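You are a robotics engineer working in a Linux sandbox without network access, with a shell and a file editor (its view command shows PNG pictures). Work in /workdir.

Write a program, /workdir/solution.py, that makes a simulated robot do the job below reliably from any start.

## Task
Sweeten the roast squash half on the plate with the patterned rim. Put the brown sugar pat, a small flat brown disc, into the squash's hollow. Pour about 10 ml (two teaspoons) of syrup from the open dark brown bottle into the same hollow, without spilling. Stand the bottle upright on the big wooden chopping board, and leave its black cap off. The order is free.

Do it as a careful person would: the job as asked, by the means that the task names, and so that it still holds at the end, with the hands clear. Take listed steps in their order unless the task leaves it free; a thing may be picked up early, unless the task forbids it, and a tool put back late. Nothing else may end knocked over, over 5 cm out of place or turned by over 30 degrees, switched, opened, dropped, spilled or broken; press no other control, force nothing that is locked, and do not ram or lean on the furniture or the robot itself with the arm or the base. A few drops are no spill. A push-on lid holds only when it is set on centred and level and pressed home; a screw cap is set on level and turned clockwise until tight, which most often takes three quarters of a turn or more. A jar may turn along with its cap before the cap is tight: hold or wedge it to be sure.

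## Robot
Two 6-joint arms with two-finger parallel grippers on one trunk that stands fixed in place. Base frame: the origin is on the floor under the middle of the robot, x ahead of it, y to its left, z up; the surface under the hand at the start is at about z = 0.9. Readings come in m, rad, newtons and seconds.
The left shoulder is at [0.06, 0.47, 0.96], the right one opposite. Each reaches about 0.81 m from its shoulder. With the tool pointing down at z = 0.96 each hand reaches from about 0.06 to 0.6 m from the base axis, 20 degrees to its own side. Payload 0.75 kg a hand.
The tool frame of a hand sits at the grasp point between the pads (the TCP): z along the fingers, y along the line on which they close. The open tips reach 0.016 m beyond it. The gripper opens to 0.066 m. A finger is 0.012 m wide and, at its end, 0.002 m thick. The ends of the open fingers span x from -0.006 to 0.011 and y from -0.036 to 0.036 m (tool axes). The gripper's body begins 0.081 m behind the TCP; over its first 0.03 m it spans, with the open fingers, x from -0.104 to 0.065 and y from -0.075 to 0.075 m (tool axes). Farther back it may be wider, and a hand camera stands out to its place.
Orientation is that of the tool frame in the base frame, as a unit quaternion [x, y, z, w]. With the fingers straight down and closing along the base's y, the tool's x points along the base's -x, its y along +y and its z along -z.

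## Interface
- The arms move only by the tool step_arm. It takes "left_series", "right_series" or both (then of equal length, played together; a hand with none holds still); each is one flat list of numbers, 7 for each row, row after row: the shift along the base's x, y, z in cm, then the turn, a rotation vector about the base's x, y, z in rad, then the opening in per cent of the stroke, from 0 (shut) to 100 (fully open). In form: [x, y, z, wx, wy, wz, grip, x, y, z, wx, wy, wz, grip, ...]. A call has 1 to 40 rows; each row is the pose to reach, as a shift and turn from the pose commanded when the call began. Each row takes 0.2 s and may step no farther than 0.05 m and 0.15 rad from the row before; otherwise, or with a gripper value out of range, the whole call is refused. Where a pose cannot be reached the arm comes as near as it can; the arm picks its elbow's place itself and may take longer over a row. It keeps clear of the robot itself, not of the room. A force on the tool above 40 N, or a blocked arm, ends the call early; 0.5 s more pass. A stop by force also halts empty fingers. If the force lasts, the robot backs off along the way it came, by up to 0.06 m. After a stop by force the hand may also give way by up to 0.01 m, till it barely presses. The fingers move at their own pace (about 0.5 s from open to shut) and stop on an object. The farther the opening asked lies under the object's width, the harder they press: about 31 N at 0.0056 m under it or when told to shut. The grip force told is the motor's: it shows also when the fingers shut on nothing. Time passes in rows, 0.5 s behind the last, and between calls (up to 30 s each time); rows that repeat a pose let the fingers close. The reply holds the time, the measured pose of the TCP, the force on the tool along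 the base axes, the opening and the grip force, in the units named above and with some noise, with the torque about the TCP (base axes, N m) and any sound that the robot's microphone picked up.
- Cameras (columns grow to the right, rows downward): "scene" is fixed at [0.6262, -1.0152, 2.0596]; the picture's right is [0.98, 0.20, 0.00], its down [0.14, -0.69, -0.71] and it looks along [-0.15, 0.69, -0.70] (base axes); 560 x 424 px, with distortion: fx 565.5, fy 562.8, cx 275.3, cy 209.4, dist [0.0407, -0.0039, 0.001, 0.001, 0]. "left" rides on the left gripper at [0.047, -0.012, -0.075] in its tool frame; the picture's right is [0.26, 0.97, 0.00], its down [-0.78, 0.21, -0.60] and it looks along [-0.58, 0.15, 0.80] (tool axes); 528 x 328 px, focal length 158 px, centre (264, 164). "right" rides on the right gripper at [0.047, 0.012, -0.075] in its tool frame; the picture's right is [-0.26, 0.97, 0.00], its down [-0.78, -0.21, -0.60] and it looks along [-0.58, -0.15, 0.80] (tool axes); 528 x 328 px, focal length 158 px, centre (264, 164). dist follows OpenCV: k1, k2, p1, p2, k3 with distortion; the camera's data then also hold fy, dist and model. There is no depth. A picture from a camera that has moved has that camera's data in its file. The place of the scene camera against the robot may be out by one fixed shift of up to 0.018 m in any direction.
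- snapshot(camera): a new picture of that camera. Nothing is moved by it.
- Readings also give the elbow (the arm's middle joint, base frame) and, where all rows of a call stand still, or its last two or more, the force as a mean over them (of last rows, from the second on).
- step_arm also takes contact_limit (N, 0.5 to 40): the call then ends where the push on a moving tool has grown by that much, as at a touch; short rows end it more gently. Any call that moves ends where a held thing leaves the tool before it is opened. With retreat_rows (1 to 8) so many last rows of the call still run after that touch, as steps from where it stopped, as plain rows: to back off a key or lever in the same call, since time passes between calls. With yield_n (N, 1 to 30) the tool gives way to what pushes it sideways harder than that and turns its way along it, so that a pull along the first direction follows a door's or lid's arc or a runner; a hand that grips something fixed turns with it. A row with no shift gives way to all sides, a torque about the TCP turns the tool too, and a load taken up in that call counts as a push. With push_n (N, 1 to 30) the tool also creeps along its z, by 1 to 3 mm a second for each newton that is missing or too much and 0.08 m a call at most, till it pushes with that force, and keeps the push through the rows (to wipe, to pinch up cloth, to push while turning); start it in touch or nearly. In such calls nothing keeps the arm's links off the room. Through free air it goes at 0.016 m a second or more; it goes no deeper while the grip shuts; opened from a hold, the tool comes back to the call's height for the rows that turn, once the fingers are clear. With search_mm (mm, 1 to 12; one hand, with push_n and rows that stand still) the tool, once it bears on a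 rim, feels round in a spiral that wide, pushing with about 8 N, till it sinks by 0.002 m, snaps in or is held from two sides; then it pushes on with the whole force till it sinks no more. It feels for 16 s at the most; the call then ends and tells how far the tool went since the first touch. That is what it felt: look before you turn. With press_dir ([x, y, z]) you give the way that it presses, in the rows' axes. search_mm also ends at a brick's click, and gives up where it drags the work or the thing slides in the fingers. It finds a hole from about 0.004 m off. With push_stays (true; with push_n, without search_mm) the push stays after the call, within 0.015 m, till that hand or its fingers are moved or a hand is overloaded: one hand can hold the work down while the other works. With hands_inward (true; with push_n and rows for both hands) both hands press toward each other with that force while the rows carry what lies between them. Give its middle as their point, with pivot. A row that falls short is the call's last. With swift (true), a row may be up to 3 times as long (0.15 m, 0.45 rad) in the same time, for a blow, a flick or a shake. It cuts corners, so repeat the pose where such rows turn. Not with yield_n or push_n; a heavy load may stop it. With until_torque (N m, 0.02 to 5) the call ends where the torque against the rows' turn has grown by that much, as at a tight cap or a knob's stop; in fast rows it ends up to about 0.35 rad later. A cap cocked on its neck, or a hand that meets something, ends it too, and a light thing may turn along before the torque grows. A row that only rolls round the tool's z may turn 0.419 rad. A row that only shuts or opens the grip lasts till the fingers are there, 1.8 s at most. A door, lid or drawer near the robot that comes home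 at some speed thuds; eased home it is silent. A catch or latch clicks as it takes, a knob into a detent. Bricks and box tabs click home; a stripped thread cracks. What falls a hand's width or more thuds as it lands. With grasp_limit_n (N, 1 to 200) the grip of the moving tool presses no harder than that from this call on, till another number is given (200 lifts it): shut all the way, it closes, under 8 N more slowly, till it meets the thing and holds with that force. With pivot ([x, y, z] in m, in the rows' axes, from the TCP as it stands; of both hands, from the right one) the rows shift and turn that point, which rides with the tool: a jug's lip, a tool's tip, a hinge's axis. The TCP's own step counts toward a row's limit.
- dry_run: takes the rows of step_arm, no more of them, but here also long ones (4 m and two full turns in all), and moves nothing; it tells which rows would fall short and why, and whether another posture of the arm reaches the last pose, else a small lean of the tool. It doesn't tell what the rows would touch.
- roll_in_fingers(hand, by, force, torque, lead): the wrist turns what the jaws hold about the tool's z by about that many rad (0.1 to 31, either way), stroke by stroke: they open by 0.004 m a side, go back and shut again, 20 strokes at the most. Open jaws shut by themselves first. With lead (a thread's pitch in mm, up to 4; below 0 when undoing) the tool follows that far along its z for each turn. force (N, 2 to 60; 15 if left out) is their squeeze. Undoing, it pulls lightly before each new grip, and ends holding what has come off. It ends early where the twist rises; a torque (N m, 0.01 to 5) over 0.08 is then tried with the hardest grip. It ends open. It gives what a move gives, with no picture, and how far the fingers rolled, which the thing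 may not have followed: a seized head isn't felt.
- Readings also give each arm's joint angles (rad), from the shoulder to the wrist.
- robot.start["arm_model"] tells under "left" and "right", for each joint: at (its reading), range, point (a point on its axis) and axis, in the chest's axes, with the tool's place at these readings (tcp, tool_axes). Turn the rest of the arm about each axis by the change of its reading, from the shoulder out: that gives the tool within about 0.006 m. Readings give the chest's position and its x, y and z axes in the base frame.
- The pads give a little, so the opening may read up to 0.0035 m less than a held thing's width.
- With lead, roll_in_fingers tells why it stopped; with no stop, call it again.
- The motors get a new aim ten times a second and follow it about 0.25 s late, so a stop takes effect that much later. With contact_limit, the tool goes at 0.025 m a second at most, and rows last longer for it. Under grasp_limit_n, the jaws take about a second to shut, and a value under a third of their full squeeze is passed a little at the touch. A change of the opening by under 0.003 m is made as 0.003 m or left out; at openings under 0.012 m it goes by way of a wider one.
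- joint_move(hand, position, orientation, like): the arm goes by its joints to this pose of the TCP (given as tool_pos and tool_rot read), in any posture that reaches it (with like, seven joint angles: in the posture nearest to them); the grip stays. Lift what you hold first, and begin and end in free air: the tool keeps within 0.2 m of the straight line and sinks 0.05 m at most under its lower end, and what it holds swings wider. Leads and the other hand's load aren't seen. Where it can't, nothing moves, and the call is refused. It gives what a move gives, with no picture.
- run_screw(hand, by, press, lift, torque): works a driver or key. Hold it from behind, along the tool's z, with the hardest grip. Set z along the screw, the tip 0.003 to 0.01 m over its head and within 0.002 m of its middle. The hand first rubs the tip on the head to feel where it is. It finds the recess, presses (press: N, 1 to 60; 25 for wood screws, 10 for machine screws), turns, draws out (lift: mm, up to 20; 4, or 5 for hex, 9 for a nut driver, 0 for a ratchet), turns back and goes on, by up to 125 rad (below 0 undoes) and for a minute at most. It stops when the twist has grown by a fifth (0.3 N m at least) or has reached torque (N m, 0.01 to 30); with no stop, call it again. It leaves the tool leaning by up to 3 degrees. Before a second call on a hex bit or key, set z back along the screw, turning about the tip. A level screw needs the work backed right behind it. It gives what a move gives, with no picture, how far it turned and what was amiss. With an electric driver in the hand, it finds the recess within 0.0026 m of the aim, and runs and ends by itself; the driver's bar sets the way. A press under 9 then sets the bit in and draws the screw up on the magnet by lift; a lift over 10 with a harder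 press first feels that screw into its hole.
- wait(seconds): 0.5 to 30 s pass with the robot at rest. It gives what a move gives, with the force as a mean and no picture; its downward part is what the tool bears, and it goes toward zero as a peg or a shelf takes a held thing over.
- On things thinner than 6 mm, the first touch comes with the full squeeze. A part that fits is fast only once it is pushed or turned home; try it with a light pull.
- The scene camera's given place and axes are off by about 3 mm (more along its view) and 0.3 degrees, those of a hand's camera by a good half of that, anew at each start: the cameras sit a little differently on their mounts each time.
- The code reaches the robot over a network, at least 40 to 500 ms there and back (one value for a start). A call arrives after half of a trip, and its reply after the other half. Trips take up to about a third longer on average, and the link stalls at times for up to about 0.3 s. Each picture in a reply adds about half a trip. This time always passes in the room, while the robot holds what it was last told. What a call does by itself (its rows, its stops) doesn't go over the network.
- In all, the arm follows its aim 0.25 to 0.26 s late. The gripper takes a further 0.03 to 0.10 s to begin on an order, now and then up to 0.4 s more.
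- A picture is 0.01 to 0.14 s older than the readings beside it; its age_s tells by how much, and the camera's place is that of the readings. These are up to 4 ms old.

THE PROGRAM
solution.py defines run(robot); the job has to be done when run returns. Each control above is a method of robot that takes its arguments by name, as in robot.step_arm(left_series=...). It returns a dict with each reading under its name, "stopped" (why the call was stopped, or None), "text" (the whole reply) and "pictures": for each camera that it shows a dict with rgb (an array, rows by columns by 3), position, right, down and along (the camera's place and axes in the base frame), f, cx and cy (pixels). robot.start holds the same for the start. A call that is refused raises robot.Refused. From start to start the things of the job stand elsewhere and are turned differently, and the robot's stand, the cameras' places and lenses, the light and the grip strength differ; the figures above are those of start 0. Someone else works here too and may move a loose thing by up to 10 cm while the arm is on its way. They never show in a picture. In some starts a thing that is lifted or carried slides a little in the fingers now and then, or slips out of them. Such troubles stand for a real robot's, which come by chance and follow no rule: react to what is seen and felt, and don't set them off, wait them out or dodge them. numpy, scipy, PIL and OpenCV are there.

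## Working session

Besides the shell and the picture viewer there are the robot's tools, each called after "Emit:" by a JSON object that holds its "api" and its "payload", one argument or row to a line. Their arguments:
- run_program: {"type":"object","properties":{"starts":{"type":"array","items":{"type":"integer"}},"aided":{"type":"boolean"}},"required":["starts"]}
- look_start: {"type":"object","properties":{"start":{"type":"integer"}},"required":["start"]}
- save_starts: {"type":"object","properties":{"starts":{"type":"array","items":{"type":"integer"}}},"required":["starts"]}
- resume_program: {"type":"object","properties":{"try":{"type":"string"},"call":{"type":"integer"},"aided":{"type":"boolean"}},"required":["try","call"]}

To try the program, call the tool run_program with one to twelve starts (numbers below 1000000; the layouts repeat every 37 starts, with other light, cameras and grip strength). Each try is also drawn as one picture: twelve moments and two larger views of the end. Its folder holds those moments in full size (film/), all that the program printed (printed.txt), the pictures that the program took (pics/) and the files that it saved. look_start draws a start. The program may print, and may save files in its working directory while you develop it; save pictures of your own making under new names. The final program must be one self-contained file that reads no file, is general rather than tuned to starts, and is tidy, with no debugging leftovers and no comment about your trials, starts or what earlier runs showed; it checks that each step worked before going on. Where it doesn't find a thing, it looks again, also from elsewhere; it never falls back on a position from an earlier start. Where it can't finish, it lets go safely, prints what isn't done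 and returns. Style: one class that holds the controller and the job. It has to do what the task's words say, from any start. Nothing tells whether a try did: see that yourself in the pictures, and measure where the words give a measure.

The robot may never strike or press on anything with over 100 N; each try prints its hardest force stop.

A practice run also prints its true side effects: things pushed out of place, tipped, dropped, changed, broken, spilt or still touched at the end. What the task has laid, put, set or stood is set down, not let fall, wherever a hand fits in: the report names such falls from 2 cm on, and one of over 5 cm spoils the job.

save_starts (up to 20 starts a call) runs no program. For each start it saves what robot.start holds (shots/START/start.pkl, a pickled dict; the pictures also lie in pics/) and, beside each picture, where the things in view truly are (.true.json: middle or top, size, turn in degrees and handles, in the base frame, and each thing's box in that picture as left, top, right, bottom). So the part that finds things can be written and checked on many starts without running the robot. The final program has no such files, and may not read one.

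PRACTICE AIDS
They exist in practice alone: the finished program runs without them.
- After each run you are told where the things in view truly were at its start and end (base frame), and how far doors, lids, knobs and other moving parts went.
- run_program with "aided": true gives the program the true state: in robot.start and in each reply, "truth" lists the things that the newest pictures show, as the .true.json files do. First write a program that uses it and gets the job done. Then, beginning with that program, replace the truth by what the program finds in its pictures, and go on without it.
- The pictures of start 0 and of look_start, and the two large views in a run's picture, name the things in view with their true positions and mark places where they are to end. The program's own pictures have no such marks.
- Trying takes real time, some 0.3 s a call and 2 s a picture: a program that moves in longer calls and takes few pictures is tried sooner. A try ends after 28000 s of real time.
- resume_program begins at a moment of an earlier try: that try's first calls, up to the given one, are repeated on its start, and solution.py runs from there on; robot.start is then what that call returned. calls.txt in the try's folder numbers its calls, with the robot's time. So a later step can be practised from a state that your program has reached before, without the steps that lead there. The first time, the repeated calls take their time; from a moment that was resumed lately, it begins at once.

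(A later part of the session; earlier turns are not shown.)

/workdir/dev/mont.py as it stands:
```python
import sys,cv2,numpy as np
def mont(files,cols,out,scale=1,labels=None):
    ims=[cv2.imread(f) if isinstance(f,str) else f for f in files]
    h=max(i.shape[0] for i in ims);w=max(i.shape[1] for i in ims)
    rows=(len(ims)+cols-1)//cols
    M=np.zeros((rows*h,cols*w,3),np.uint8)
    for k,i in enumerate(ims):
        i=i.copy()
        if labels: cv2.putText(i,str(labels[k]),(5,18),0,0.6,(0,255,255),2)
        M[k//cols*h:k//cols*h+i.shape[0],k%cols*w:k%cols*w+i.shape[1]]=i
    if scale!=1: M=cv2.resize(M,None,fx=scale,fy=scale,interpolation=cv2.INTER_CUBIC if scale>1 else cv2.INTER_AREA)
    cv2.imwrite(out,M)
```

```bash
cd /workdir && sed -n 700,1045p dev/core.py
```

```text
            raise Unfinished("the fingertips did not get down beside the sugar pat")
        self.straddle_pat(pat)
        self.origin["right"] = goal
        self.set_grip("right", 0, grasp_limit_n=4)
        self.note("shut", self.state["right_gripper_width"], self.state["right_grasp_force"])
        if not self.holds("right"):
            raise Unfinished("the fingers missed the sugar pat")
        self.shift("right", 0.04 * overhung, 0.04)

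    def straddle_pat(self, pat):
        """Slide the open fingertips till the pat's widest part lies between them, or it would squirt out of the grip."""
        for _ in range(6):
            view = self.look("right")
            seen = self.find_pat(view, np.r_[pat[:2], (view.tcp + view.tool @ TIP)[2] - 0.002], 0.02)
            if seen is None:
                break
            miss = (seen - view.tcp - view.tool @ PAD) * [1, 1, 0]
            self.note("straddle", miss @ view.tool, self.pose("right")[2], self.state["right_force"])
            if abs(miss @ view.tool[:, 0]) < 0.001 and abs(miss @ view.tool[:, 1]) < 0.003:
                break
            self.nudge("right", self.posed(miss))

    def lay_pat(self):
        """Carry the pat low to the squash's near side, centre it over the hollow by the camera and set it down."""
        out = self.outward("right", self.hollow)
        near = np.linalg.norm((self.pose("right")[:3] - self.hollow)[:2]) < 0.085
        self.move("right", self.tip_pose(self.hollow - 0.09 * out + (0.044 if near else 0.03) * UP), 0.1, tries=0)
        pat = self.find_held_pat(self.look("right"))
        self.move("right", self.tip_pose(self.hollow - 0.075 * out + 0.044 * UP), 0.1, within=0.006, tries=2)
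        for _ in range(5):
            if not self.holds("right"):
                raise Unfinished("the sugar pat slipped out of the fingers")
            self.move("right", self.tip_pose(self.hollow + 0.048 * UP, pat), 0.06, within=0.003)
            view, before = self.look("right"), self.hollow
            self.hide(view, self.circle_outline(view.eye, view.tcp + view.tool @ pat, UP, 1.1 * PAT_RADIUS, 12, 1)[0], 2)
            if not self.locate_hollow(view) and self.find_plate(view, self.plate, 0.02) is None:
                self.plate = None
                raise Unfinished("the squash was lost from sight")
            self.note("lay", self.hollow, self.hollow - before)
            if np.linalg.norm(self.hollow - before) < 0.008:
                break
        self.move("right", self.tip_pose(self.hollow + 0.012 * UP, pat), 0.03, within=0.0015, tries=3)
        self.look("right")
        self.set_grip("right", self.state["right_gripper_width"] + 0.008)
        self.shift("right", 0, 0.06, 0.04)
        self.set_grip("right", STROKE)

    def shows_pat(self, view):
        """Whether the pat's matt top stands out of the dark glaze in the hollow."""
        points, rgb, seen = self.overhead(view, self.hollow + 0.008 * UP, 0.02, 0.001)
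        distance = np.linalg.norm((points - self.hollow)[..., :2], axis=-1)
        green = rgb[..., 1] + 5
        spot = cv2.erode(self.blur(green, 1), np.ones((6, 6)))[seen & (distance < 0.014)]
        self.note("patspot", spot.max() / np.percentile(green[distance < 0.02], 25))
        return spot.size > 0 and spot.max() > 1.3 * np.percentile(green[distance < 0.02], 25)

    def add_pat(self):
        if not self.holds("right"):
            if "right" in self.origin and self.shows_pat(self.watch_hollow()):
                return
            self.park("right")
            pat = self.seek("right", "sugar pat", self.find_pat)
            self.find_squash()
            self.take_pat(pat)
        self.find_squash()
        self.lay_pat()
        if not self.shows_pat(self.watch_hollow()):
            raise Unfinished("the sugar pat does not show in the hollow")

    # ------------------------------------------------------------------ the bottle

    def upright_pose(self, point, axis):
        """The left hand's pose at this point for which an axis (tool frame) truly stands upright."""
        pose = self.posed(point, np.arctan2(-axis[2], -axis[0]))
        for _ in range(5):
            error = np.cross(self.true_axes("left", pose) @ axis, UP)
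            out = self.outward("left", pose)
            pose[3] += error @ np.cross(UP, out)
            pose[4] += error @ out / np.cos(pose[3])
        return pose

    def standing_pose(self, foot):
        """The left hand's pose that holds the bottle upright with its foot at this point."""
        pose = self.upright_pose(foot, self.held.axis)
        return self.upright_pose(foot - self.true_axes("left", pose) @ self.held.foot, self.held.axis)

    def facing_pose(self, foot, back, rise, pitch):
        """The left hand's pose this far behind and above its grasp of the standing bottle; the pitch in degrees."""
        point = foot - back * self.outward("left", foot) + (GRASP_HEIGHT + rise) * UP
        return self.upright_pose(point, np.array([-np.cos(pitch * DEG), 0, -np.sin(pitch * DEG)]))

    def take_bottle(self):
        """Close in on the bottle step by step, looking anew before each, and shut the fingers on its label."""
        foot = self.seek("left", "bottle", self.find_bottle)
        stages = ((0.14, 0.12, 50), (0.08, 0.025, 30), (0.04, 0, 28), (0.014, 0, 28), (-0.004, 0, 28))  # back, up, pitch
        stage = 0
        for _ in range(16):
            back, rise, pitch = stages[stage]
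            back = min(back, np.linalg.norm((foot - SHOULDER["left"])[:2]) - 0.2)
            self.move("left", self.facing_pose(foot, back, rise, pitch), 0.12 if stage < 2 else 0.04,
                      within=0.002 if stage else 0.01)
            view = self.look("left")
            foot = self.find_bottle(view, foot, 0.12 if stage < 3 else 0.02)
            if foot is None:
                raise Unfinished("the bottle was lost from sight")
            miss = view.tcp + back * self.outward("left", foot) - foot - (GRASP_HEIGHT + rise) * UP
            aside = abs(miss @ view.tool[:, 1])
            self.note("bottle", stage, foot, miss, aside, self.lean["left"] / DEG)
            if np.linalg.norm(miss) > 0.035 and stage:
                stage = 0
            elif aside < (0.03, 0.012, 0.004, 0.004, 0.004)[stage]:
                stage += 1
            if stage == len(stages):
                break
        else:
            raise Unfinished("the hand did not come to rest at the bottle")
        self.held = SimpleNamespace(foot=view.tool.T @ (foot - view.tcp) * [1, 0, 1], axis=view.tool.T @ UP)
        self.origin["left"] = foot
        self.set_grip("left", 0)
        if not self.holds("left"):
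            raise Unfinished("the fingers missed the bottle")
        self.shift("left", 0, 0.05)
        self.check_bottle()

    def check_bottle(self):
        """See that the bottle is still in the hand, and how. Returns the view, with the bottle left out."""
        view = self.look("left")
        if not self.holds("left") or not self.find_held_bottle(view):
            raise Unfinished("the bottle slipped in the fingers")
        foot, axis = view.tcp + view.tool @ self.held.foot, view.tool @ self.held.axis
        self.hide(view, np.concatenate([self.circle_outline(view.eye, foot + height * axis, axis, radius, 16, 1)[0]
                                        for height, radius in BOTTLE_PROFILE]), 6)
        return view

    def stand_bottle(self, place):
        """Carry the bottle there upright, near the shoulder first and then straight outward; set it down and back off."""
        for toward in (self.pose("left"), place):
            foot = SHOULDER["left"] * [1, 1, 0] + 0.38 * self.outward("left", toward) + CARRY_HEIGHT * UP
            self.move("left", self.standing_pose(foot), 0.12, within=0.012, tries=1)
        self.check_bottle()
        self.move("left", self.standing_pose(np.r_[place[:2], CARRY_HEIGHT]), 0.1, within=0.006)
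        self.check_bottle()
        if not self.touch_down("left", self.standing_pose(place), 0.016):
            raise Unfinished("the bottle did not come to stand")
        self.set_grip("left", STROKE)
        self.shift("left", 0.055, 0.025, 0.04)
        self.move("left", self.facing_pose(place, 0.12, 0.08, 45), 0.1, tries=0)
        foot = self.find_bottle(self.look("left"), place, 0.05)
        self.note("stands", foot, place)
        self.park("left")
        if foot is None and self.find_bottle(self.look("scene"), place, 0.08) is None:
            print("Not done: the bottle is not seen to stand where it was put.")

    def put_bottle_away(self):
        self.fetch_bottle()
        self.park("right")
        board = self.map_board(self.survey)
        spot = self.board_spot(board, np.minimum(board.bare, self.map_board(self.look("scene")).bare + 0.02))
        if spot is None:
            spot = self.board_spot(board, board.bare)
        if spot is None:
            raise Unfinished("no free place was found on the board")
        self.stand_bottle(spot)

    def survey_board(self):
        """View the board from near the left shoulder, where whatever is in the hand's way also hides the wood."""
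        for aside in (0, -0.12, 0.12):
            self.move("left", PARK["left"] + self.posed([0, aside, 0]), tries=0)
            self.survey = self.look("left")
            board = self.map_board(self.survey)
            if self.board_spot(board, board.bare) is not None:
                break

    def fetch_bottle(self):
        """Unless the bottle is in the hand: survey the board while the camera's view is free, then take the bottle."""
        if not self.holds("left"):
            self.survey_board()
            self.take_bottle()
            self.tip_view(self.survey)

    # ------------------------------------------------------------------ pouring

    @staticmethod
    def lip(foot, axis):
        """Where the stream leaves a tilted bottle: under the mouth, a little back along the neck."""
        down = axis * axis[2] - UP
        return foot + (BOTTLE_HEIGHT - 0.005) * axis + NECK * down / max(np.linalg.norm(down), 0.1)

    def pour_pose(self, target, tilt, pitch=POUR_PITCH):
        """The left hand's pose with the bottle's lip over the target.

        For pouring the hand is all but level, so the bottle keeps its tilt even if it swivels between the pads. It is
        turned aside, which shortens the reach and keeps the wrist bent."""
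        pose = self.posed(target + POUR_HEIGHT * UP, pitch, tilt, POUR_SIDE)
        for _ in range(8):
            pose[3] = self.steepest("left", pose[:3], pitch)
            axes = self.true_axes("left", pose)
            axis = axes @ self.held.axis
            pose[:2] = (target - self.lip(axes @ self.held.foot, axis))[:2]
            pose[4] += 1.2 * (tilt - np.arccos(axis[2]))
        return pose

    def aim(self):
        """The hollow's place in the left arm's own readings, from what its camera sees of the plate past the bottle."""
        target, sightings = self.hollow, 0
        self.raise_bottle()
        for back, tilt, pitch in ((0.07, 42, 16), (0.05, 54, 4), (0.09, 44, 20), (0.07, 58, 4)):
            point = target - back * self.outward("left", target) + 0.01 * UP
            self.move("left", self.pour_pose(point, tilt * DEG, pitch * DEG), 0.1, tries=1)
            plate = self.find_plate(self.check_bottle(), target + self.plate - self.hollow, 0.03, 22)
            if plate is not None:
                target, sightings = plate + self.hollow - self.plate, sightings + 1
                self.note("aim", target - self.hollow, self.lean["left"] / DEG)
            if sightings == 2:
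                break
        if not sightings:
            raise Unfinished("the bottle could not be aimed at the hollow")
        return target

    def pour(self, target, tilt, dry):
        """Tilt on from here in small, steady steps till the dose is all but there, then tilt back.

        The pool would measure dry with nothing poured. Returns the greatest tilt."""
        def lean_to(goal, rows):
            return self.nudge("left", self.pour_pose(target, goal) - self.pour_pose(target, tilt), rows)

        self.move("left", self.pour_pose(target, tilt), 0.05, 0.25, within=0.003)
        first, gain = self.dose, 0
        try:
            while self.dose + 1.7 * max(gain, 0) + 0.4 < DOSE:
                step = DEG * (0.5 if self.dose > first + 0.5 else np.interp(tilt / DEG, (74, 82), (2, 0.5)))
                if tilt > 115 * DEG:
                    raise Unfinished("the bottle is empty")
                stopped = lean_to(tilt + step, 1)
                tilt += step
                if stopped or not self.holds("left"):
                    raise Unfinished(stopped or "the bottle slipped out of the fingers")
                gain = self.pool_volume(self.look("right")) - dry - self.dose
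                self.dose += gain
                self.note("pour", tilt / DEG, self.dose)
        finally:
            self.dose += max(gain, 0)
            lean_to(tilt - 12 * DEG, 3)
        self.state = self.robot.wait(seconds=1.5)
        self.dose = self.pool_volume(self.look("right")) - dry
        self.note("poured", self.dose)
        return tilt

    def raise_bottle(self):
        """Hold the bottle upright, high and near the shoulder; there the wrist is bent downward and free to turn aside."""
        foot = SHOULDER["left"] + 0.45 * self.outward("left", self.pose("left")) + 0.1 * UP
        self.move("left", self.standing_pose(foot), 0.1, tries=0)

    def right_bottle(self):
        """Turn the bottle upright, so that a last drop would still fall into the hollow."""
        pose = self.pose("left")
        axes = self.true_axes("left", pose)
        foot, axis = pose[:3] + axes @ self.held.foot, axes @ self.held.axis
        if np.arccos(axis[2]) > 50 * DEG:
            below = np.r_[self.lip(foot, axis)[:2], self.hollow[2] + 0.02]
            self.move("left", self.pour_pose(below, 45 * DEG, 20 * DEG), 0.05, 0.3, tries=0)
        self.raise_bottle()

    def add_syrup(self):
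        if self.dose > LEAST_DOSE:
            return
        self.fetch_bottle()
        dry = self.pool_volume(self.watch_hollow()) - self.dose
        target, tilt = self.aim(), 66 * DEG
        for _ in range(3):
            tilt = self.pour(target, tilt, dry) - 3 * DEG
            if self.dose > LEAST_DOSE:
                break
        self.park("right")
        self.right_bottle()
        if abs(self.dose - DOSE) > 3:
            print(f"Not done: the hollow got about {self.dose:.0f} ml of syrup instead of {DOSE:.0f} ml.")

    # ------------------------------------------------------------------ the job

    def park(self, hand):
        """Take a hand back, up and out of the way."""
        if np.linalg.norm((self.pose(hand) - PARK[hand])[:3]) > 0.03:
            if self.pose(hand)[2] < 1.04:
                self.shift(hand, 0.04 if hand == "right" else 0.1, 0.04, 0.1)
            pose = self.pose(hand)
            self.shift(hand, max(np.linalg.norm(pose[:2] - SHOULDER[hand][:2]) - 0.33, 0), max(1.13 - pose[2], 0), 0.15)
            self.move(hand, PARK[hand], 0.2, 0.6, tries=0)

    def recover(self):
        """After a mishap: the bottle upright if it is held, empty hands open and out of the way."""
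        for hand in ("right", "left"):
            if not self.holds(hand):
                self.set_grip(hand, STROKE if hand == "left" else max(self.state["right_gripper_width"], 0.03))
                self.park(hand)
                self.set_grip(hand, STROKE)
            elif hand == "left":
                self.right_bottle()
            else:
                self.shift(hand, 0, max(COUNTER + 0.09 - self.pose(hand)[2], 0))

    def put_pat_back(self):
        if self.holds("right"):
            self.move("right", self.origin["right"] + self.posed(0.045 * UP), 0.1)
            self.move("right", self.origin["right"] + self.posed(0.004 * UP), 0.04)
            self.set_grip("right", 0.042)
            self.recover()

    def finish(self):
        if self.holds("left"):
            self.stand_bottle(self.origin["left"])
        for hand in SHOULDER:
            self.park(hand)

    def get_ready(self):
        for hand in SHOULDER:
            self.calibrate_lens(self.view(hand, self.robot.start["pictures"][hand]))
            self.swing(hand, PARK[hand])

    def attempt(self, step, failure, tries):
        """Do a step, anew after each mishap; say so if it stays undone."""
        troubles = (Unfinished, self.robot.Refused)
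        for _ in range(tries):
            try:
                return step()
            except troubles as trouble:
                reason = trouble
                self.note("TROUBLE", step.__name__, [str(trouble)])
                with suppress(*troubles):
                    self.recover()
        print(f"Not done: {failure} ({reason}).")

    def do(self):
        self.attempt(self.get_ready, "the hands did not reach their starting places", 2)
        self.attempt(self.add_pat, "the sugar pat is not in the hollow", 5)
        self.attempt(self.put_pat_back, "the sugar pat is still in the hand", 2)
        self.attempt(self.add_syrup, "the syrup is not poured", 4)
        self.attempt(self.put_bottle_away, "the bottle does not stand on the board", 3)
        self.attempt(self.finish, "the hands are not clear", 2)

    def note(self, *values):
        pass


def run(robot):
    SquashJob(robot).do()
```

```bash
cd /workdir && cat runs/034_start1/notes.txt | cut -c1-200; cat dev/dbg.py; cat dev/mk.py; cat dev/x6.py
```

```text
[4.2 c4 p3] plate scene [ 0.4019 -0.1013  0.9004] 0.9 216
[9.8 c6 p4] plate right [ 0.4117 -0.1008  0.8956] 0.9826 169
[9.8 c6 p4] hollow [ 0.4093 -0.0918  0.9228] 0.8125 39 0.0001 38 48
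[13.9 c8 p5] pat 0 [ 0.2914 -0.3372  0.9   ] 0.0161
[15.4 c10 p6] pat 1 [ 0.2895 -0.3347  0.9   ] 0.0031
[16.7 c12 p7] pat 2 [ 0.2886 -0.333   0.9   ] 0.0019
[19.2 c14 p7] down [ 0.0018  0.0014  0.0065 -0.0058  0.0021 -0.0034] 0 [1.6, -1.1, 7.4]
[20.3 c15 p7] down [ 0.0021  0.0024  0.0028 -0.0058  0.0047 -0.0041] 0 [1.6, -1.4, 7.2]
[21.4 c16 p7] down [ 0.003   0.0025  0.0012 -0.0077  0.0032 -0.0041] 0 [0.5, -1.4, 16.9]
[22.4 c17 p7] down [ 0.0032  0.0025  0.0011 -0.0136  0.0046 -0.0053] 0.003 [-1.8, -0.6, 25.2]
[23.4 c18 p7] down [ 0.0035  0.0024  0.0009 -0.0176  0.0055 -0.006 ] 0.006 [-8.4, -3.6, 36.8]
[24.4 c19 p7] down [ 0.0031  0.0025  0.0011 -0.0202  0.0123 -0.0055] 0.009 [-3.8, 0.1, 3.5]
[25.3 c21 p8] straddle [-0.0035 -0.0018 -0.001 ] 0.9158 [-2.0, 0.6, -8.6]
[26.4 c23 p9] straddle [-0.0036  0.     -0.001 ] 0.9181 [10.2, 4.2, -3.7]
[27.4 c25 p10] straddle [-0.0012  0.0004 -0.0003] 0.9194 [10.6, 8.1, -1.6]
[28.5 c27 p11] straddle [0.0003 0.     0.0001] 0.9207 [10.7, 8.0, -2.3]
[34.8 c28 p11] shut 0.0122 2.9
[39.6 c31 p12] heldpat 0.0 0.0 0.0 0
[40.9 c32 p12] TROUBLE add_pat ['the sugar pat slipped out of the fingers']
[58.0 c42 p13] plate right [ 0.4031 -0.0859  0.8984] 0.9714 170
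[58.0 c42 p13] hollow [ 0.4045 -0.0876  0.9223] 0.75 36 -0.0005 38 48
[58.0 c42 p13] patspot 1.0823
[67.9 c48 p15] pat 0 [ 0.2927 -0.3381  0.9   ] 0.0166
[69.4 c50 p16] pat 1 [ 0.2908 -0.3343  0.9   ] 0.0042
[70.8 c52 p17] pat 2 [ 0.2898 -0.3326  0.9   ] 0.002
[73.4 c54 p17] down [ 0.0012 -0.0006  0.0067 -0.004  -0.0072 -0.0011] 0 [0.5, -0.1, 7.8]
[74.5 c55 p17] down [ 0.0025  0.0005  0.0039 -0.0057 -0.0045 -0.0039] 0 [1.0, -0.5, 7.5]
[75.5 c56 p17] down [ 0.0032  0.0011  0.0012 -0.0057 -0.0039 -0.0041] 0 [-1.9, -1.4, 10.8]
[76.6 c57 p17] down [ 0.0036  0.0011  0.0011 -0.0076 -0.0003 -0.0048] 0.003 [-2.4, -2.5, 21.9]
[78.0 c58 p17] down [ 0.0037  0.001   0.0011 -0.012   0.0075 -0.0045] 0.006 [-5.3, -1.4, 3.1]
[79.0 c59 p17] down [ 0.0036  0.001   0.0012 -0.012   0.0077 -0.0045] 0.009 [-5.2, -2.6, 8.6]
[79.9 c61 p18] straddle [-0.0047 -0.0037 -0.0013] 0.9156 [-4.8, -2.5, -7.5]
[81.0 c63 p19] straddle [-0.0038 -0.0018 -0.0011] 0.9166 [12.1, 5.6, -2.3]
[82.0 c65 p20] straddle [0.0011 0.0008 0.0003] 0.9154 [10.0, 8.2, -1.8]
[83.1 c67 p21] straddle [0.0011 0.0006 0.0003] 0.9154 [5.1, 4.4, -4.5]
[84.2 c69 p22] straddle [0.0012 0.0006 0.0003] 0.9155 [-1.5, -0.8, -4.5]
[85.2 c71 p23] straddle [0.001  0.0002 0.0003] 0.9159 [-5.0, -3.7, -5.9]
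[89.1 c73 p23] shut 0.0186 4.3
[92.4 c75 p23] TROUBLE add_pat ['stopped in row 1 (right hand): the held thing left the tool; the commanded pose is now the measured one']


import pickle, sys
np.set_printoptions(suppress=True, precision=4, linewidth=220)
class Counted:
    def __init__(s, robot): s._r=robot; s.calls=0; s.f=open('moves.txt','w'); s.start=robot.start; s.Refused=robot.Refused; s.t=0; s.truth=None
    def __getattr__(s, n):
        f=getattr(s._r,n)
        def g(**k):
            s.calls+=1; r=f(**k); s.t=r.get('t',s.t); s.truth=r.get('truth')
            if n!='snapshot':
                h='left' if 'left_series' in k or k.get('hand')=='left' else 'right'
                print(s.calls,round(s.t,1),n,h[0],sys._getframe(2).f_code.co_name,len(k.get(h+'_series',[]))//7,np.round(r[h+'_tool_pos'],3),r[h+'_force'],np.round(np.delete(r[h+'_joint angles'],2),2),r[h+'_gripper_width'],'' if 'contact_limit' in k else r['stopped'] or '',file=s.f,flush=True)
            return r
        return g
class Debug(SquashJob):
    MUTE=('spot',)
    def __init__(s, robot):
        s.log=[]; s.tag=''; s.notes=open('notes.txt','w')
        super().__init__(Counted(robot))
    def note(s,*v):
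        if v[0] in s.MUTE: return
        print(f"[{s.robot.t:.1f} c{s.robot.calls} p{len(s.log)-1}]",*[round(float(x),4) if isinstance(x,(float,np.floating)) else x[:30] if isinstance(x,str) else x for x in v],file=s.notes,flush=True)
    def truth(s,n):
        for t in s.robot.truth or s.state.get('truth') or []:
            if t['name']==n: return t
    def view(s,name,picture):
        f=sys._getframe(2 if sys._getframe(1).f_code.co_name=='look' else 1).f_code.co_name
        s.log.append(dict(tag=f"{len(s.log)}{s.tag or f}",cam=name,pic=picture,call=s.robot.calls,t=s.robot.t,last={k:v for k,v in s.state.items() if k not in('pictures','text','arm_model')},truth=s.robot.truth or s.state.get('truth'),
            mem=pickle.dumps({k:v for k,v in vars(s).items() if k not in('robot','state','log','notes') and not hasattr(v,'rgb') and not callable(v)})))
        return super().view(name,picture)
    def recall(s):
        vars(s).update(pickle.loads(MEM)); s.tag=''
    def save(s): pickle.dump(s.log,open('log.pkl','wb'))
import sys,pickle
src=open('dev/core.py').read().split('\ndef run(robot)')[0]+open('dev/dbg.py').read()
if len(sys.argv)>2:
    l=pickle.load(open(f'runs/{sys.argv[2]}/log.pkl','rb'))[int(sys.argv[3])]; src+=f"\nMEM={l['mem']!r}\n"; print('call',l.get('call'),l['tag'])
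src+=open(f'dev/{sys.argv[1]}.py').read(); compile(src,'s','exec'); open('solution.py','w').write(src)
def run(robot):
    e=Debug(robot)
    try:
        e.get_ready()
        e.attempt(e.add_pat,'pat',2)
    finally: e.save()
```

```bash
cd /workdir && for s in 2 4 7; do echo == $s; cat runs/034_start$s/notes.txt | grep -E "down|straddle|shut|TROUBLE|heldpat" | cut -c1-160; done; sed -n 10,40p runs/034_start1/moves.txt | cut -c1-220
```

```text
== 2
[24.9 c14 p7] down [ 0.0025  0.0021  0.0067 -0.0104  0.0025  0.0015] 0 [-0.6, 0.7, 8.1]
[26.2 c15 p7] down [ 0.0032  0.0019  0.0037 -0.0083  0.0005  0.0024] 0 [1.2, -1.8, 8.2]
[27.5 c16 p7] down [ 0.0031  0.0018  0.0011 -0.0084  0.0022  0.0022] 0 [0.7, -1.9, 8.5]
[28.7 c17 p7] down [ 0.0035  0.0017  0.0003 -0.008   0.0009  0.0006] 0.003 [-1.4, -2.9, 18.9]
[30.0 c18 p7] down [ 0.0038  0.0015  0.0001 -0.0157 -0.0003 -0.0006] 0.006 [-5.2, -5.7, 31.5]
[31.4 c19 p7] down [ 0.0035  0.0017  0.0002 -0.018   0.0072 -0.0021] 0.009 [-5.5, -3.5, 1.7]
[32.6 c21 p8] straddle [-0.0038 -0.0012 -0.0011] 0.9161 [-1.4, 0.4, -9.2]
[34.3 c23 p9] straddle [-0.0033 -0.0011 -0.001 ] 0.918 [12.1, 6.9, -2.8]
[35.9 c25 p10] straddle [-0.0006  0.0001 -0.0002] 0.919 [11.5, 6.4, -2.5]
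[39.9 c26 p10] shut 0.0158 5.3
[41.9 c27 p10] TROUBLE add_pat ['stopped in row 4 (right hand): the held thing left the tool; the commanded pose is now the measured one']
[80.2 c49 p15] down [ 0.0008  0.0014  0.008  -0.0025  0.0054 -0.0036] 0 [-1.2, -1.2, 7.6]
[81.4 c50 p15] down [ 0.0006  0.0017  0.0038 -0.005   0.0045 -0.002 ] 0 [-0.1, 0.4, 8.1]
[82.7 c51 p15] down [ 0.0015  0.0013  0.0006 -0.0067  0.0015 -0.0016] 0 [-1.6, 0.6, 12.7]
[84.0 c52 p15] down [ 0.0019  0.0012  0.0004 -0.0091  0.0025  0.    ] 0.003 [-1.9, 1.7, 23.0]
[85.3 c53 p15] down [ 0.0023  0.0011  0.0002 -0.017   0.0034 -0.0013] 0.006 [-7.6, -5.8, 38.2]
[86.5 c54 p15] down [ 0.0017  0.0014  0.0003 -0.0174  0.0118 -0.0027] 0.009 [-4.1, -3.4, 1.5]
[87.5 c56 p16] straddle [-0.0025 -0.0007 -0.0007] 0.9157 [-2.8, 1.3, -9.4]
[89.1 c58 p17] straddle [-0.0021 -0.0007 -0.0006] 0.9168 [8.6, 6.4, -5.6]
[90.7 c60 p18] straddle [-0.001  -0.0002 -0.0003] 0.9185 [12.5, 6.6, -3.4]
[92.3 c62 p19] straddle [-0.0001  0.0002 -0.    ] 0.9184 [11.8, 5.5, -4.2]
[96.2 c63 p19] shut 0.0162 4.4
[102.1 c66 p20] heldpat 0.0017 -0.0004 1.0 12
== 4
[23.2 c18 p7] down [ 0.0016  0.0005  0.0162 -0.0144  0.0023  0.0004] 0 [-7.7, -4.8, 1.4]
[24.3 c19 p7] down [ 0.0034  0.0014  0.0132 -0.0203  0.0024 -0.0004] 0 [2.6, 0.1, 8.5]
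[25.3 c20 p7] down [ 0.0013  0.0008  0.007  -0.0102  0.0034 -0.0014] 0 [1.4, 0.0, 8.3]
[26.4 c21 p7] down [ 0.0015  0.0007  0.004  -0.0083  0.0057  0.0007] 0 [2.6, -0.6, 8.0]
[27.4 c22 p7] down [ 0.0013  0.0008  0.0018 -0.0083  0.0062  0.0005] 0 [2.1, -0.7, 7.8]
[28.5 c23 p7] down [ 0.0014  0.001   0.     -0.0105  0.006   0.0002] 0 [1.8, -0.7, 16.2]
[29.5 c24 p7] down [ 0.0016  0.0011 -0.0001 -0.0144  0.004  -0.    ] 0.003 [-0.5, -3.5, 23.6]
[30.6 c25 p7] down [ 0.0018  0.0011 -0.0001 -0.0208  0.0013  0.0016] 0.006 [-6.0, -6.6, 33.6]
[31.9 c26 p7] down [ 0.0017  0.0013  0.0001 -0.0223 -0.0068 -0.0016] 0.009 [1.1, 0.9, 1.3]
[32.7 c28 p8] straddle [-0.003  -0.0021 -0.0009] 0.9144 [-3.2, -1.6, -9.9]
[33.8 c30 p9] straddle [-0.0031 -0.0008 -0.0009] 0.9167 [10.2, 3.0, -5.0]
[34.9 c32 p10] straddle [-0.0013  0.0002 -0.0004] 0.9176 [13.9, 5.8, -2.4]
[36.0 c34 p11] straddle [0.0012 0.0005 0.0004] 0.9172 [13.2, 6.1, -1.9]
[37.0 c36 p12] straddle [0.0014 0.0005 0.0004] 0.9172 [3.7, 2.8, -6.1]
[38.1 c38 p13] straddle [ 0.0013 -0.0002  0.0004] 0.9174 [-0.8, 1.0, -6.4]
[42.3 c40 p13] shut 0.0133 3.5
[46.4 c43 p14] heldpat 0.0 0.0 0.0 0
[47.7 c44 p14] TROUBLE add_pat ['the sugar pat slipped out of the fingers']
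[78.9 c66 p19] down [ 0.0009 -0.0004  0.0055 -0.0012 -0.0024  0.0012] 0 [-3.0, -3.7, 4.0]
[80.0 c67 p19] down [ 0.0023  0.0004  0.0045 -0.0052 -0.0021  0.0006] 0.003 [1.6, -1.0, 7.3]
[81.0 c68 p19] down [ 0.0026  0.0005  0.0012 -0.0052 -0.0021  0.0006] 0 [1.1, 1.1, 7.9]
[82.1 c69 p19] down [ 0.0032  0.0006 -0.0003 -0.0074 -0.0024  0.0024] 0 [3.0, 0.3, 18.3]
[83.2 c70 p19] down [ 0.0033  0.0006 -0.0003 -0.0116 -0.0032  0.0021] 0.003 [-0.4, -3.4, 23.3]
[84.2 c71 p19] down [ 0.0033  0.0006 -0.0004 -0.0135 -0.0033  0.0018] 0.006 [-3.5, -3.9, 28.9]
[85.2 c72 p19] down [ 0.0034  0.0007 -0.0004 -0.0216 -0.0058  0.0011] 0.009 [-5.5, -4.3, 34.2]
[86.1 c74 p20] straddle [-0.0063 -0.0031 -0.0019] 0.914 [-10.9, -4.4, 14.2]
[87.2 c76 p21] straddle [-0.0059 -0.003  -0.0019] 0.9139 [15.8, 5.1, 12.8]
[88.2 c78 p22] straddle [-0.0008 -0.0009 -0.0003] 0.9143 [19.6, 5.5, 9.9]
[94.5 c79 p22] shut 0.0301 2.8
[94.5 c79 p22] TROUBLE add_pat ['the fingers missed the sugar pat']
== 7
[21.9 c14 p7] down [ 0.0007  0.0003  0.0073 -0.0008 -0.0011  0.0005] 0 [-0.5, -1.0, 5.3]
[23.1 c15 p7] down [ 0.002   0.0006  0.0049 -0.0048 -0.0014  0.0004] 0 [2.2, 0.7, 6.6]
[24.2 c16 p7] down [ 0.0016  0.0008  0.0027 -0.0048 -0.0005  0.0001] 0 [1.0, -0.1, 8.7]
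[25.3 c17 p7] down [ 0.0019  0.0008  0.0025 -0.0069 -0.0051  0.0006] 0.003 [-2.2, -1.4, 18.6]
[26.4 c18 p7] down [ 0.002   0.0007  0.0024 -0.0148 -0.0055  0.0003] 0.006 [-3.7, -2.8, 24.9]
[27.6 c19 p7] down [ 0.0021  0.0007  0.0023 -0.0168 -0.0056  0.0002] 0.009 [-7.1, -4.0, 31.7]
[28.5 c21 p8] straddle [-0.0043  0.0002 -0.0012] 0.917 [-7.9, -4.0, 14.6]
[29.8 c23 p9] straddle [-0.0042  0.0002 -0.0012] 0.9171 [9.4, 1.9, 16.2]
[31.1 c25 p10] straddle [-0.0039 -0.0001 -0.0011] 0.9172 [16.9, 5.9, 11.4]
[32.4 c27 p11] straddle [-0.001  -0.0001 -0.0003] 0.9171 [18.0, 7.0, 10.6]
[38.9 c28 p11] shut 0.0211 3.2
[45.6 c32 p12] heldpat 0.0079 -0.0007 0.913 21
16 21.4 step_arm r nudge 2 [ 0.288 -0.334  0.916] [0.5, -1.4, 16.9] [ 0.54 -0.33  2.44 -0.01  0.78  2.98] 0.0419 
17 22.4 step_arm r nudge 2 [ 0.288 -0.334  0.915] [-1.8, -0.6, 25.2] [ 0.54 -0.34  2.45 -0.01  0.77  2.98] 0.0416 
18 23.4 step_arm r nudge 2 [ 0.288 -0.334  0.915] [-8.4, -3.6, 36.8] [ 0.54 -0.34  2.45 -0.01  0.76  2.98] 0.0413 
19 24.4 step_arm r nudge 2 [ 0.288 -0.334  0.915] [-3.8, 0.1, 3.5] [ 0.54 -0.34  2.45 -0.01  0.76  2.99] 0.0413 stopped in row 2 (right hand): the force on the tool passed its limit at 49 N (the readings are from after t
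20 25.3 step_arm r nudge 1 [ 0.286 -0.336  0.916] [-2.0, 0.6, -8.6] [ 0.54 -0.34  2.45 -0.01  0.79  2.98] 0.0419 
22 26.4 step_arm r nudge 1 [ 0.285 -0.335  0.918] [10.2, 4.2, -3.7] [ 0.55 -0.35  2.45 -0.01  0.79  2.99] 0.0419 
24 27.4 step_arm r nudge 1 [ 0.284 -0.336  0.919] [10.6, 8.1, -1.6] [ 0.55 -0.36  2.45 -0.01  0.79  2.99] 0.0419 
26 28.5 step_arm r nudge 1 [ 0.282 -0.337  0.921] [10.7, 8.0, -2.3] [ 0.55 -0.37  2.46 -0.01  0.8   2.99] 0.0419 
28 34.8 step_arm r set_grip 3 [ 0.282 -0.338  0.921] [8.0, 2.9, 1.8] [ 0.54 -0.38  2.46 -0.01  0.8   2.99] 0.0122 
29 36.4 step_arm r move 5 [ 0.28  -0.339  0.955] [0.8, 2.0, -10.3] [ 0.55 -0.44  2.37 -0.01  0.96  2.99] 0.0 
30 39.6 step_arm r move 13 [ 0.346 -0.167  0.967] [-10.0, -10.3, -5.2] [0.81 0.07 1.83 0.   0.98 2.96] 0.0 
32 40.9 step_arm r move 2 [ 0.354 -0.154  0.975] [-9.4, -10.6, -4.4] [0.82 0.12 1.73 0.   1.04 2.96] 0.0 
33 42.4 step_arm r set_grip 3 [ 0.354 -0.153  0.975] [-9.3, -10.3, -5.1] [0.82 0.12 1.73 0.   1.05 2.96] 0.0301 
34 43.8 step_arm r move 4 [ 0.331 -0.178  1.008] [9.7, 11.6, 1.0] [ 0.82 -0.    1.77  0.    1.14  2.96] 0.0301 
35 45.9 step_arm r move 7 [ 0.286 -0.229  1.128] [1.6, -0.2, -9.1] [ 0.82 -0.22  1.6   0.    1.54  2.96] 0.0301 
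36 48.6 step_arm r move 10 [ 0.297 -0.399  1.14 ] [7.8, 3.9, 10.1] [ 0.3  -0.63  1.92 -0.    1.4   2.98] 0.0301 
37 50.0 step_arm r set_grip 3 [ 0.297 -0.4    1.14 ] [6.9, 2.8, 4.9] [ 0.29 -0.63  1.93 -0.    1.39  2.98] 0.0659 
38 51.2 step_arm l set_grip 3 [0.352 0.471 1.194] [0.1, -1.2, -0.1] [-0.01 -0.65  1.88  0.01  1.11 -0.01] 0.0659 
39 52.5 step_arm l set_grip 3 [0.352 0.471 1.194] [-0.1, -0.7, 0.2] [-0.01 -0.65  1.88  0.01  1.11 -0.01] 0.0659 
40 57.1 step_arm r move 20 [ 0.353 -0.146  0.982] [-7.6, -9.0, 0.6] [ 0.83 -0.12  2.28  0.01  0.02  2.95] 0.0659 
41 58.0 step_arm r nudge 1 [ 0.357 -0.141  0.985] [-8.9, -9.0, -1.6] [ 0.84 -0.1   2.26  0.    0.02  2.96] 0.0659 
43 59.8 step_arm r move 4 [ 0.334 -0.166  1.022] [9.5, 10.1, -1.4] [ 0.84 -0.28  2.29  0.01  0.17  2.95] 0.0659 
44 61.6 step_arm r move 6 [ 0.28  -0.227  1.126] [1.5, 2.1, -9.1] [ 0.83 -0.65  2.2   0.01  0.65  2.95] 0.0659 
45 65.2 step_arm r move 14 [ 0.298 -0.399  1.138] [-7.0, -1.0, -11.4] [ 0.29 -0.63  1.93 -0.    1.38  2.97] 0.0659 
47 67.9 step_arm r move 8 [ 0.253 -0.36   1.017] [0.0, -1.3, 8.0] [ 0.5  -0.62  2.29  0.02  1.22  2.94] 0.0659 
49 69.4 step_arm r move 3 [ 0.276 -0.349  0.963] [0.9, -0.9, 7.9] [ 0.5  -0.48  2.38  0.02  1.    2.95] 0.0659 
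51 70.8 step_arm r move 2 [ 0.279 -0.343  0.934] [1.0, -0.8, 7.0] [ 0.52 -0.41  2.43  0.02  0.87  2.95] 0.0512 
53 72.3 step_arm r move 3 [ 0.284 -0.339  0.925] [-5.5, -1.6, 3.2] [ 0.52 -0.37  2.44  0.02  0.83  2.94] 0.0422 
54 73.4 step_arm r nudge 2 [ 0.287 -0.337  0.921] [0.5, -0.1, 7.8] [ 0.52 -0.35  2.44  0.02  0.81  2.94] 0.0422 
55 74.5 step_arm r nudge 2 [ 0.289 -0.336  0.918] [1.0, -0.5, 7.5] [ 0.52 -0.34  2.44  0.02  0.79  2.94] 0.0422 
56 75.5 step_arm r nudge 2 [ 0.289 -0.335  0.916] [-1.9, -1.4, 10.8] [ 0.52 -0.33  2.44  0.02  0.78  2.94] 0.0422 
```

```bash
cd /workdir && cat dev/pz.py && python3 dev/pz.py 4 034_start7:7,8,11,12 034_start2:8,10,19,20 034_start1:8,11,12,23 && sed -n 18,34p runs/034_start7/moves.txt | cut -c1-160
```

```text
"""zoom on fingertips: pz.py RUN:ids ..."""
import sys; sys.path.insert(0,'dev')
from mont import *
import pickle
ims=[];lab=[]
for a in sys.argv[2:]:
    r,ids=a.split(':'); L=pickle.load(open(f'runs/{r}/log.pkl','rb'))
    for t in ids.split(','):
        for i in ([int(t)] if t.isdigit() else [k for k,l in enumerate(L) if t in l['tag']]):
            im=L[i]['pic']['rgb'][70:230,200:390,::-1]
            ims.append(cv2.resize((255*(im/255.)**0.6).astype(np.uint8),None,fx=2,fy=2,interpolation=cv2.INTER_CUBIC)); lab.append(r.split('start')[1]+':'+L[i]['tag'])
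mont(ims,int(sys.argv[1]),'dev/m0.png',labels=lab)
28 38.9 step_arm r set_grip 3 [ 0.391 -0.368  0.916] [9.3, 7.7, 9.2] [ 0.29 -0.08  2.19  0.02  0.75  2.98] 0.0211 
29 40.6 step_arm r move 5 [ 0.385 -0.376  0.94 ] [1.6, 0.5, -9.7] [ 0.28 -0.12  2.14  0.    0.9   2.97] 0.0183 
30 41.5 step_arm r nudge 1 [ 0.39  -0.372  0.953] [0.9, -1.5, -8.8] [ 0.29 -0.12  2.1   0.    0.93  2.98] 0.0183 
31 45.6 step_arm r move 17 [ 0.35  -0.124  0.975] [-8.7, -12.1, -3.8] [0.87 0.16 1.67 0.   1.03 2.97] 0.0183 
33 47.1 step_arm r move 2 [ 0.356 -0.111  0.98 ] [-8.6, -12.5, -4.1] [0.88 0.22 1.57 0.   1.11 2.97] 0.0183 
34 49.5 step_arm r move 8 [ 0.401 -0.058  0.977] [-12.7, -15.2, -5.0] [0.88 0.47 1.2  0.   1.23 2.96] 0.0183 
36 52.5 step_arm r move 9 [ 0.403 -0.059  0.945] [-2.4, -1.2, 3.2] [0.87 0.48 1.29 0.01 1.12 2.95] 0.0183 
37 53.5 step_arm r nudge 1 [ 0.402 -0.061  0.939] [6.6, 7.6, 5.9] [0.87 0.48 1.31 0.02 1.11 2.95] 0.0183 
38 54.4 step_arm r nudge 1 [ 0.402 -0.061  0.939] [10.8, 12.9, 8.0] [0.87 0.48 1.31 0.02 1.11 2.95] 0.0183 
39 55.3 step_arm r nudge 1 [ 0.402 -0.061  0.939] [10.7, 12.9, 5.5] [0.87 0.48 1.31 0.02 1.11 2.95] 0.0183 
41 57.2 step_arm r set_grip 3 [ 0.402 -0.061  0.94 ] [6.9, 7.8, 5.5] [0.87 0.48 1.31 0.02 1.11 2.96] 0.0253 
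42 59.9 step_arm r move 10 [ 0.4   -0.063  0.981] [-1.6, -1.9, -7.7] [0.87 0.48 1.17 0.02 1.29 2.96] 0.0264 
43 60.9 step_arm r nudge 1 [ 0.401 -0.06   0.994] [0.4, -0.3, -9.4] [0.87 0.48 1.13 0.02 1.32 2.96] 0.0264 
44 62.4 step_arm r set_grip 3 [ 0.402 -0.06   0.996] [4.1, 6.2, -4.2] [0.87 0.47 1.13 0.02 1.32 2.96] 0.066 
45 65.3 step_arm r move 11 [ 0.361 -0.102  0.998] [9.9, 11.4, -2.1] [ 0.88 -0.03  2.13  0.03  0.06  2.93] 0.066 
46 66.2 step_arm r nudge 1 [ 0.359 -0.101  0.996] [6.3, 4.8, 0.6] [ 0.89 -0.03  2.14  0.03  0.05  2.94] 0.066 
```

View /workdir/dev/m0.png

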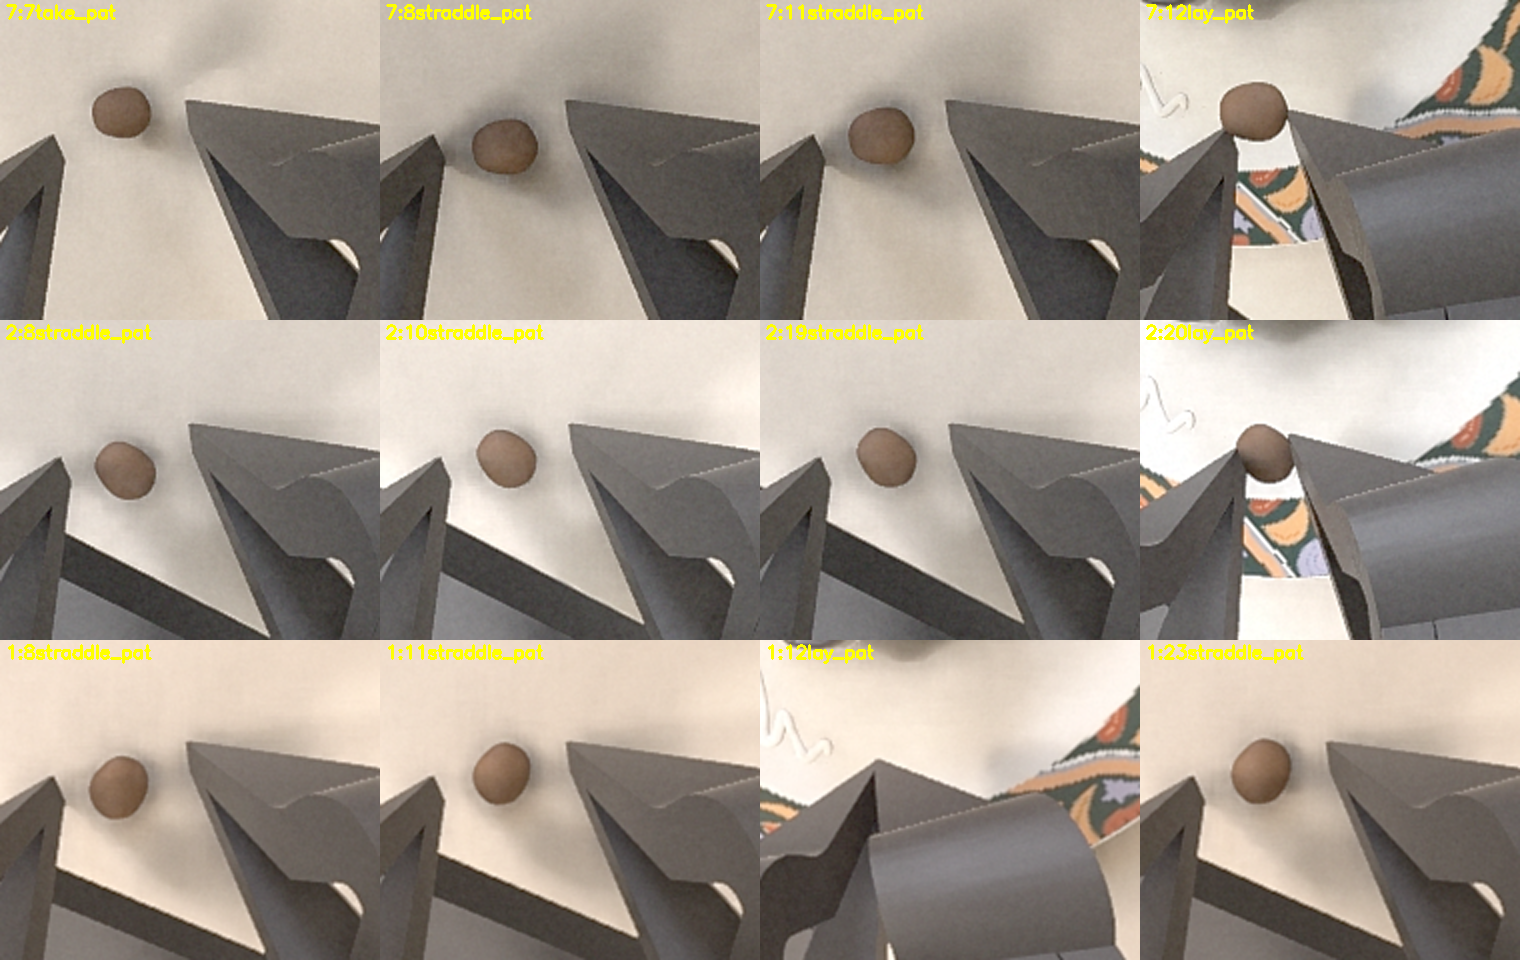

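```bash
cd /workdir && for d in runs/02[5-9]* runs/03[0-3]*; do echo "$d $(grep -hE 'shut|heldpat|TROUBLE add_pat' $d/notes.txt 2>/dev/null | sed 's/\[[^]]*p[0-9]*\] //' | tr '\n' ';' | cut -c1-200)"; done; grep -h -B3 -A3 "set_down\|touch_down" runs/033_start6/moves.txt | grep " l " | cut -c1-150; grep -n "def set_down" -A22 dev/core_v3.py
```

```text
runs/025_start0 
runs/026_start0 
runs/027_start0 
runs/028_start0 
runs/029_start12 shut 0.0184 3.1;TROUBLE add_pat ["the squash's hollow was lost from sight"];TROUBLE add_pat ["the squash's hollow was lost from sight"];TROUBLE add_pat ["the squash's hollow was lost from sight"];TROU
runs/029_start13 shut 0.018 4.0;
runs/029_start19 shut 0.0181 5.7;TROUBLE add_pat ['stopped in row 5 (right hand): the held thing left the tool; the commanded pose is now the measured one'];TROUBLE add_pat ['the sugar pat was lost from sight'];TROUBL
runs/029_start3 shut 0.0168 5.4;
runs/029_start5 shut 0.017 4.1;
runs/030_start12 shut 0.0184 4.0;
runs/030_start19 shut 0.0186 3.8;
runs/030_start3 shut 0.0168 5.0;
runs/031_start19 shut 0.0 4.2;TROUBLE add_pat ['the fingers missed the sugar pat'];TROUBLE add_pat ['the sugar pat was lost from sight'];TROUBLE add_pat ['the sugar pat was lost from sight'];
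runs/032_start19 shut 0.0181 1.9;TROUBLE add_pat ['stopped in row 4 (right hand): the held thing left the tool; the commanded pose is now the measured one'];shut 0.0 0.1;TROUBLE add_pat ['the fingers missed the sugar 
runs/033_start1 shut 0.0 0.3;TROUBLE add_pat ['the fingers missed the sugar pat'];shut 0.0 11.2;TROUBLE add_pat ['the fingers missed the sugar pat'];shut 0.0 17.6;TROUBLE add_pat ['the fingers missed the sugar pat'];
runs/033_start2 shut 0.0 25.7;TROUBLE add_pat ['the fingers missed the sugar pat'];shut 0.0004 0.1;TROUBLE add_pat ['the fingers missed the sugar pat'];shut 0.0166 4.1;heldpat 0.003 -0.0 0.8667 13;
runs/033_start4 shut 0.0009 0.1;TROUBLE add_pat ['the fingers missed the sugar pat'];shut 0.0 21.3;TROUBLE add_pat ['the fingers missed the sugar pat'];shut 0.0 25.5;TROUBLE add_pat ['the fingers missed the sugar pat
runs/033_start6 shut 0.0162 2.8;heldpat 0.0029 -0.0002 1.0 12;
runs/033_start7 shut 0.0 6.2;TROUBLE add_pat ['the fingers missed the sugar pat'];shut 0.0165 4.7;TROUBLE add_pat ['stopped in row 4 (right hand): the held thing left the tool; the commanded pose is now the measured 
runs/033_start8 shut 0.017 4.7;heldpat 0.0029 -0.0004 1.0 16;
183:    def set_down(self, hand, goal, slack=0.016):
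184-        """Lower the hand till its load stands. Friction holds the joints at times, so only a lasting halt counts."""
185-        height, idle = self.pose(hand)[2], 0
186-        while height > goal[2] - slack and idle < 0.045:
187-            near = height < goal[2] + slack
188-            if near and idle > 0.01:
189-                self.play(hand, [self.command[hand] + [0, 0, 0.008, 0, 0]])
190-                return
191-            step = (0 if near else 0.4) * (goal - self.pose(hand))
192-            step[2] = -0.004 if near else -0.008
193-            if self.play(hand, [self.command[hand] + step / 2, self.command[hand] + step]):
194-                break
195-            idle -= step[2]
196-            if self.pose(hand)[2] < height - 0.002:
197-                height, idle = self.pose(hand)[2], 0
198-            self.note("down", self.pose(hand) - goal, idle, self.state[hand + "_force"])
199-        raise Unfinished("the load did not come to stand")
200-
201-    def set_grip(self, hand, width, **options):
202-        self.grip[hand] = float(np.clip(100 * width / STROKE, 0, 100))
203-        self.play(hand, [self.command[hand]] * 3, **options)
204-        return self.state[hand + "_gripper_width"]
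205-
```

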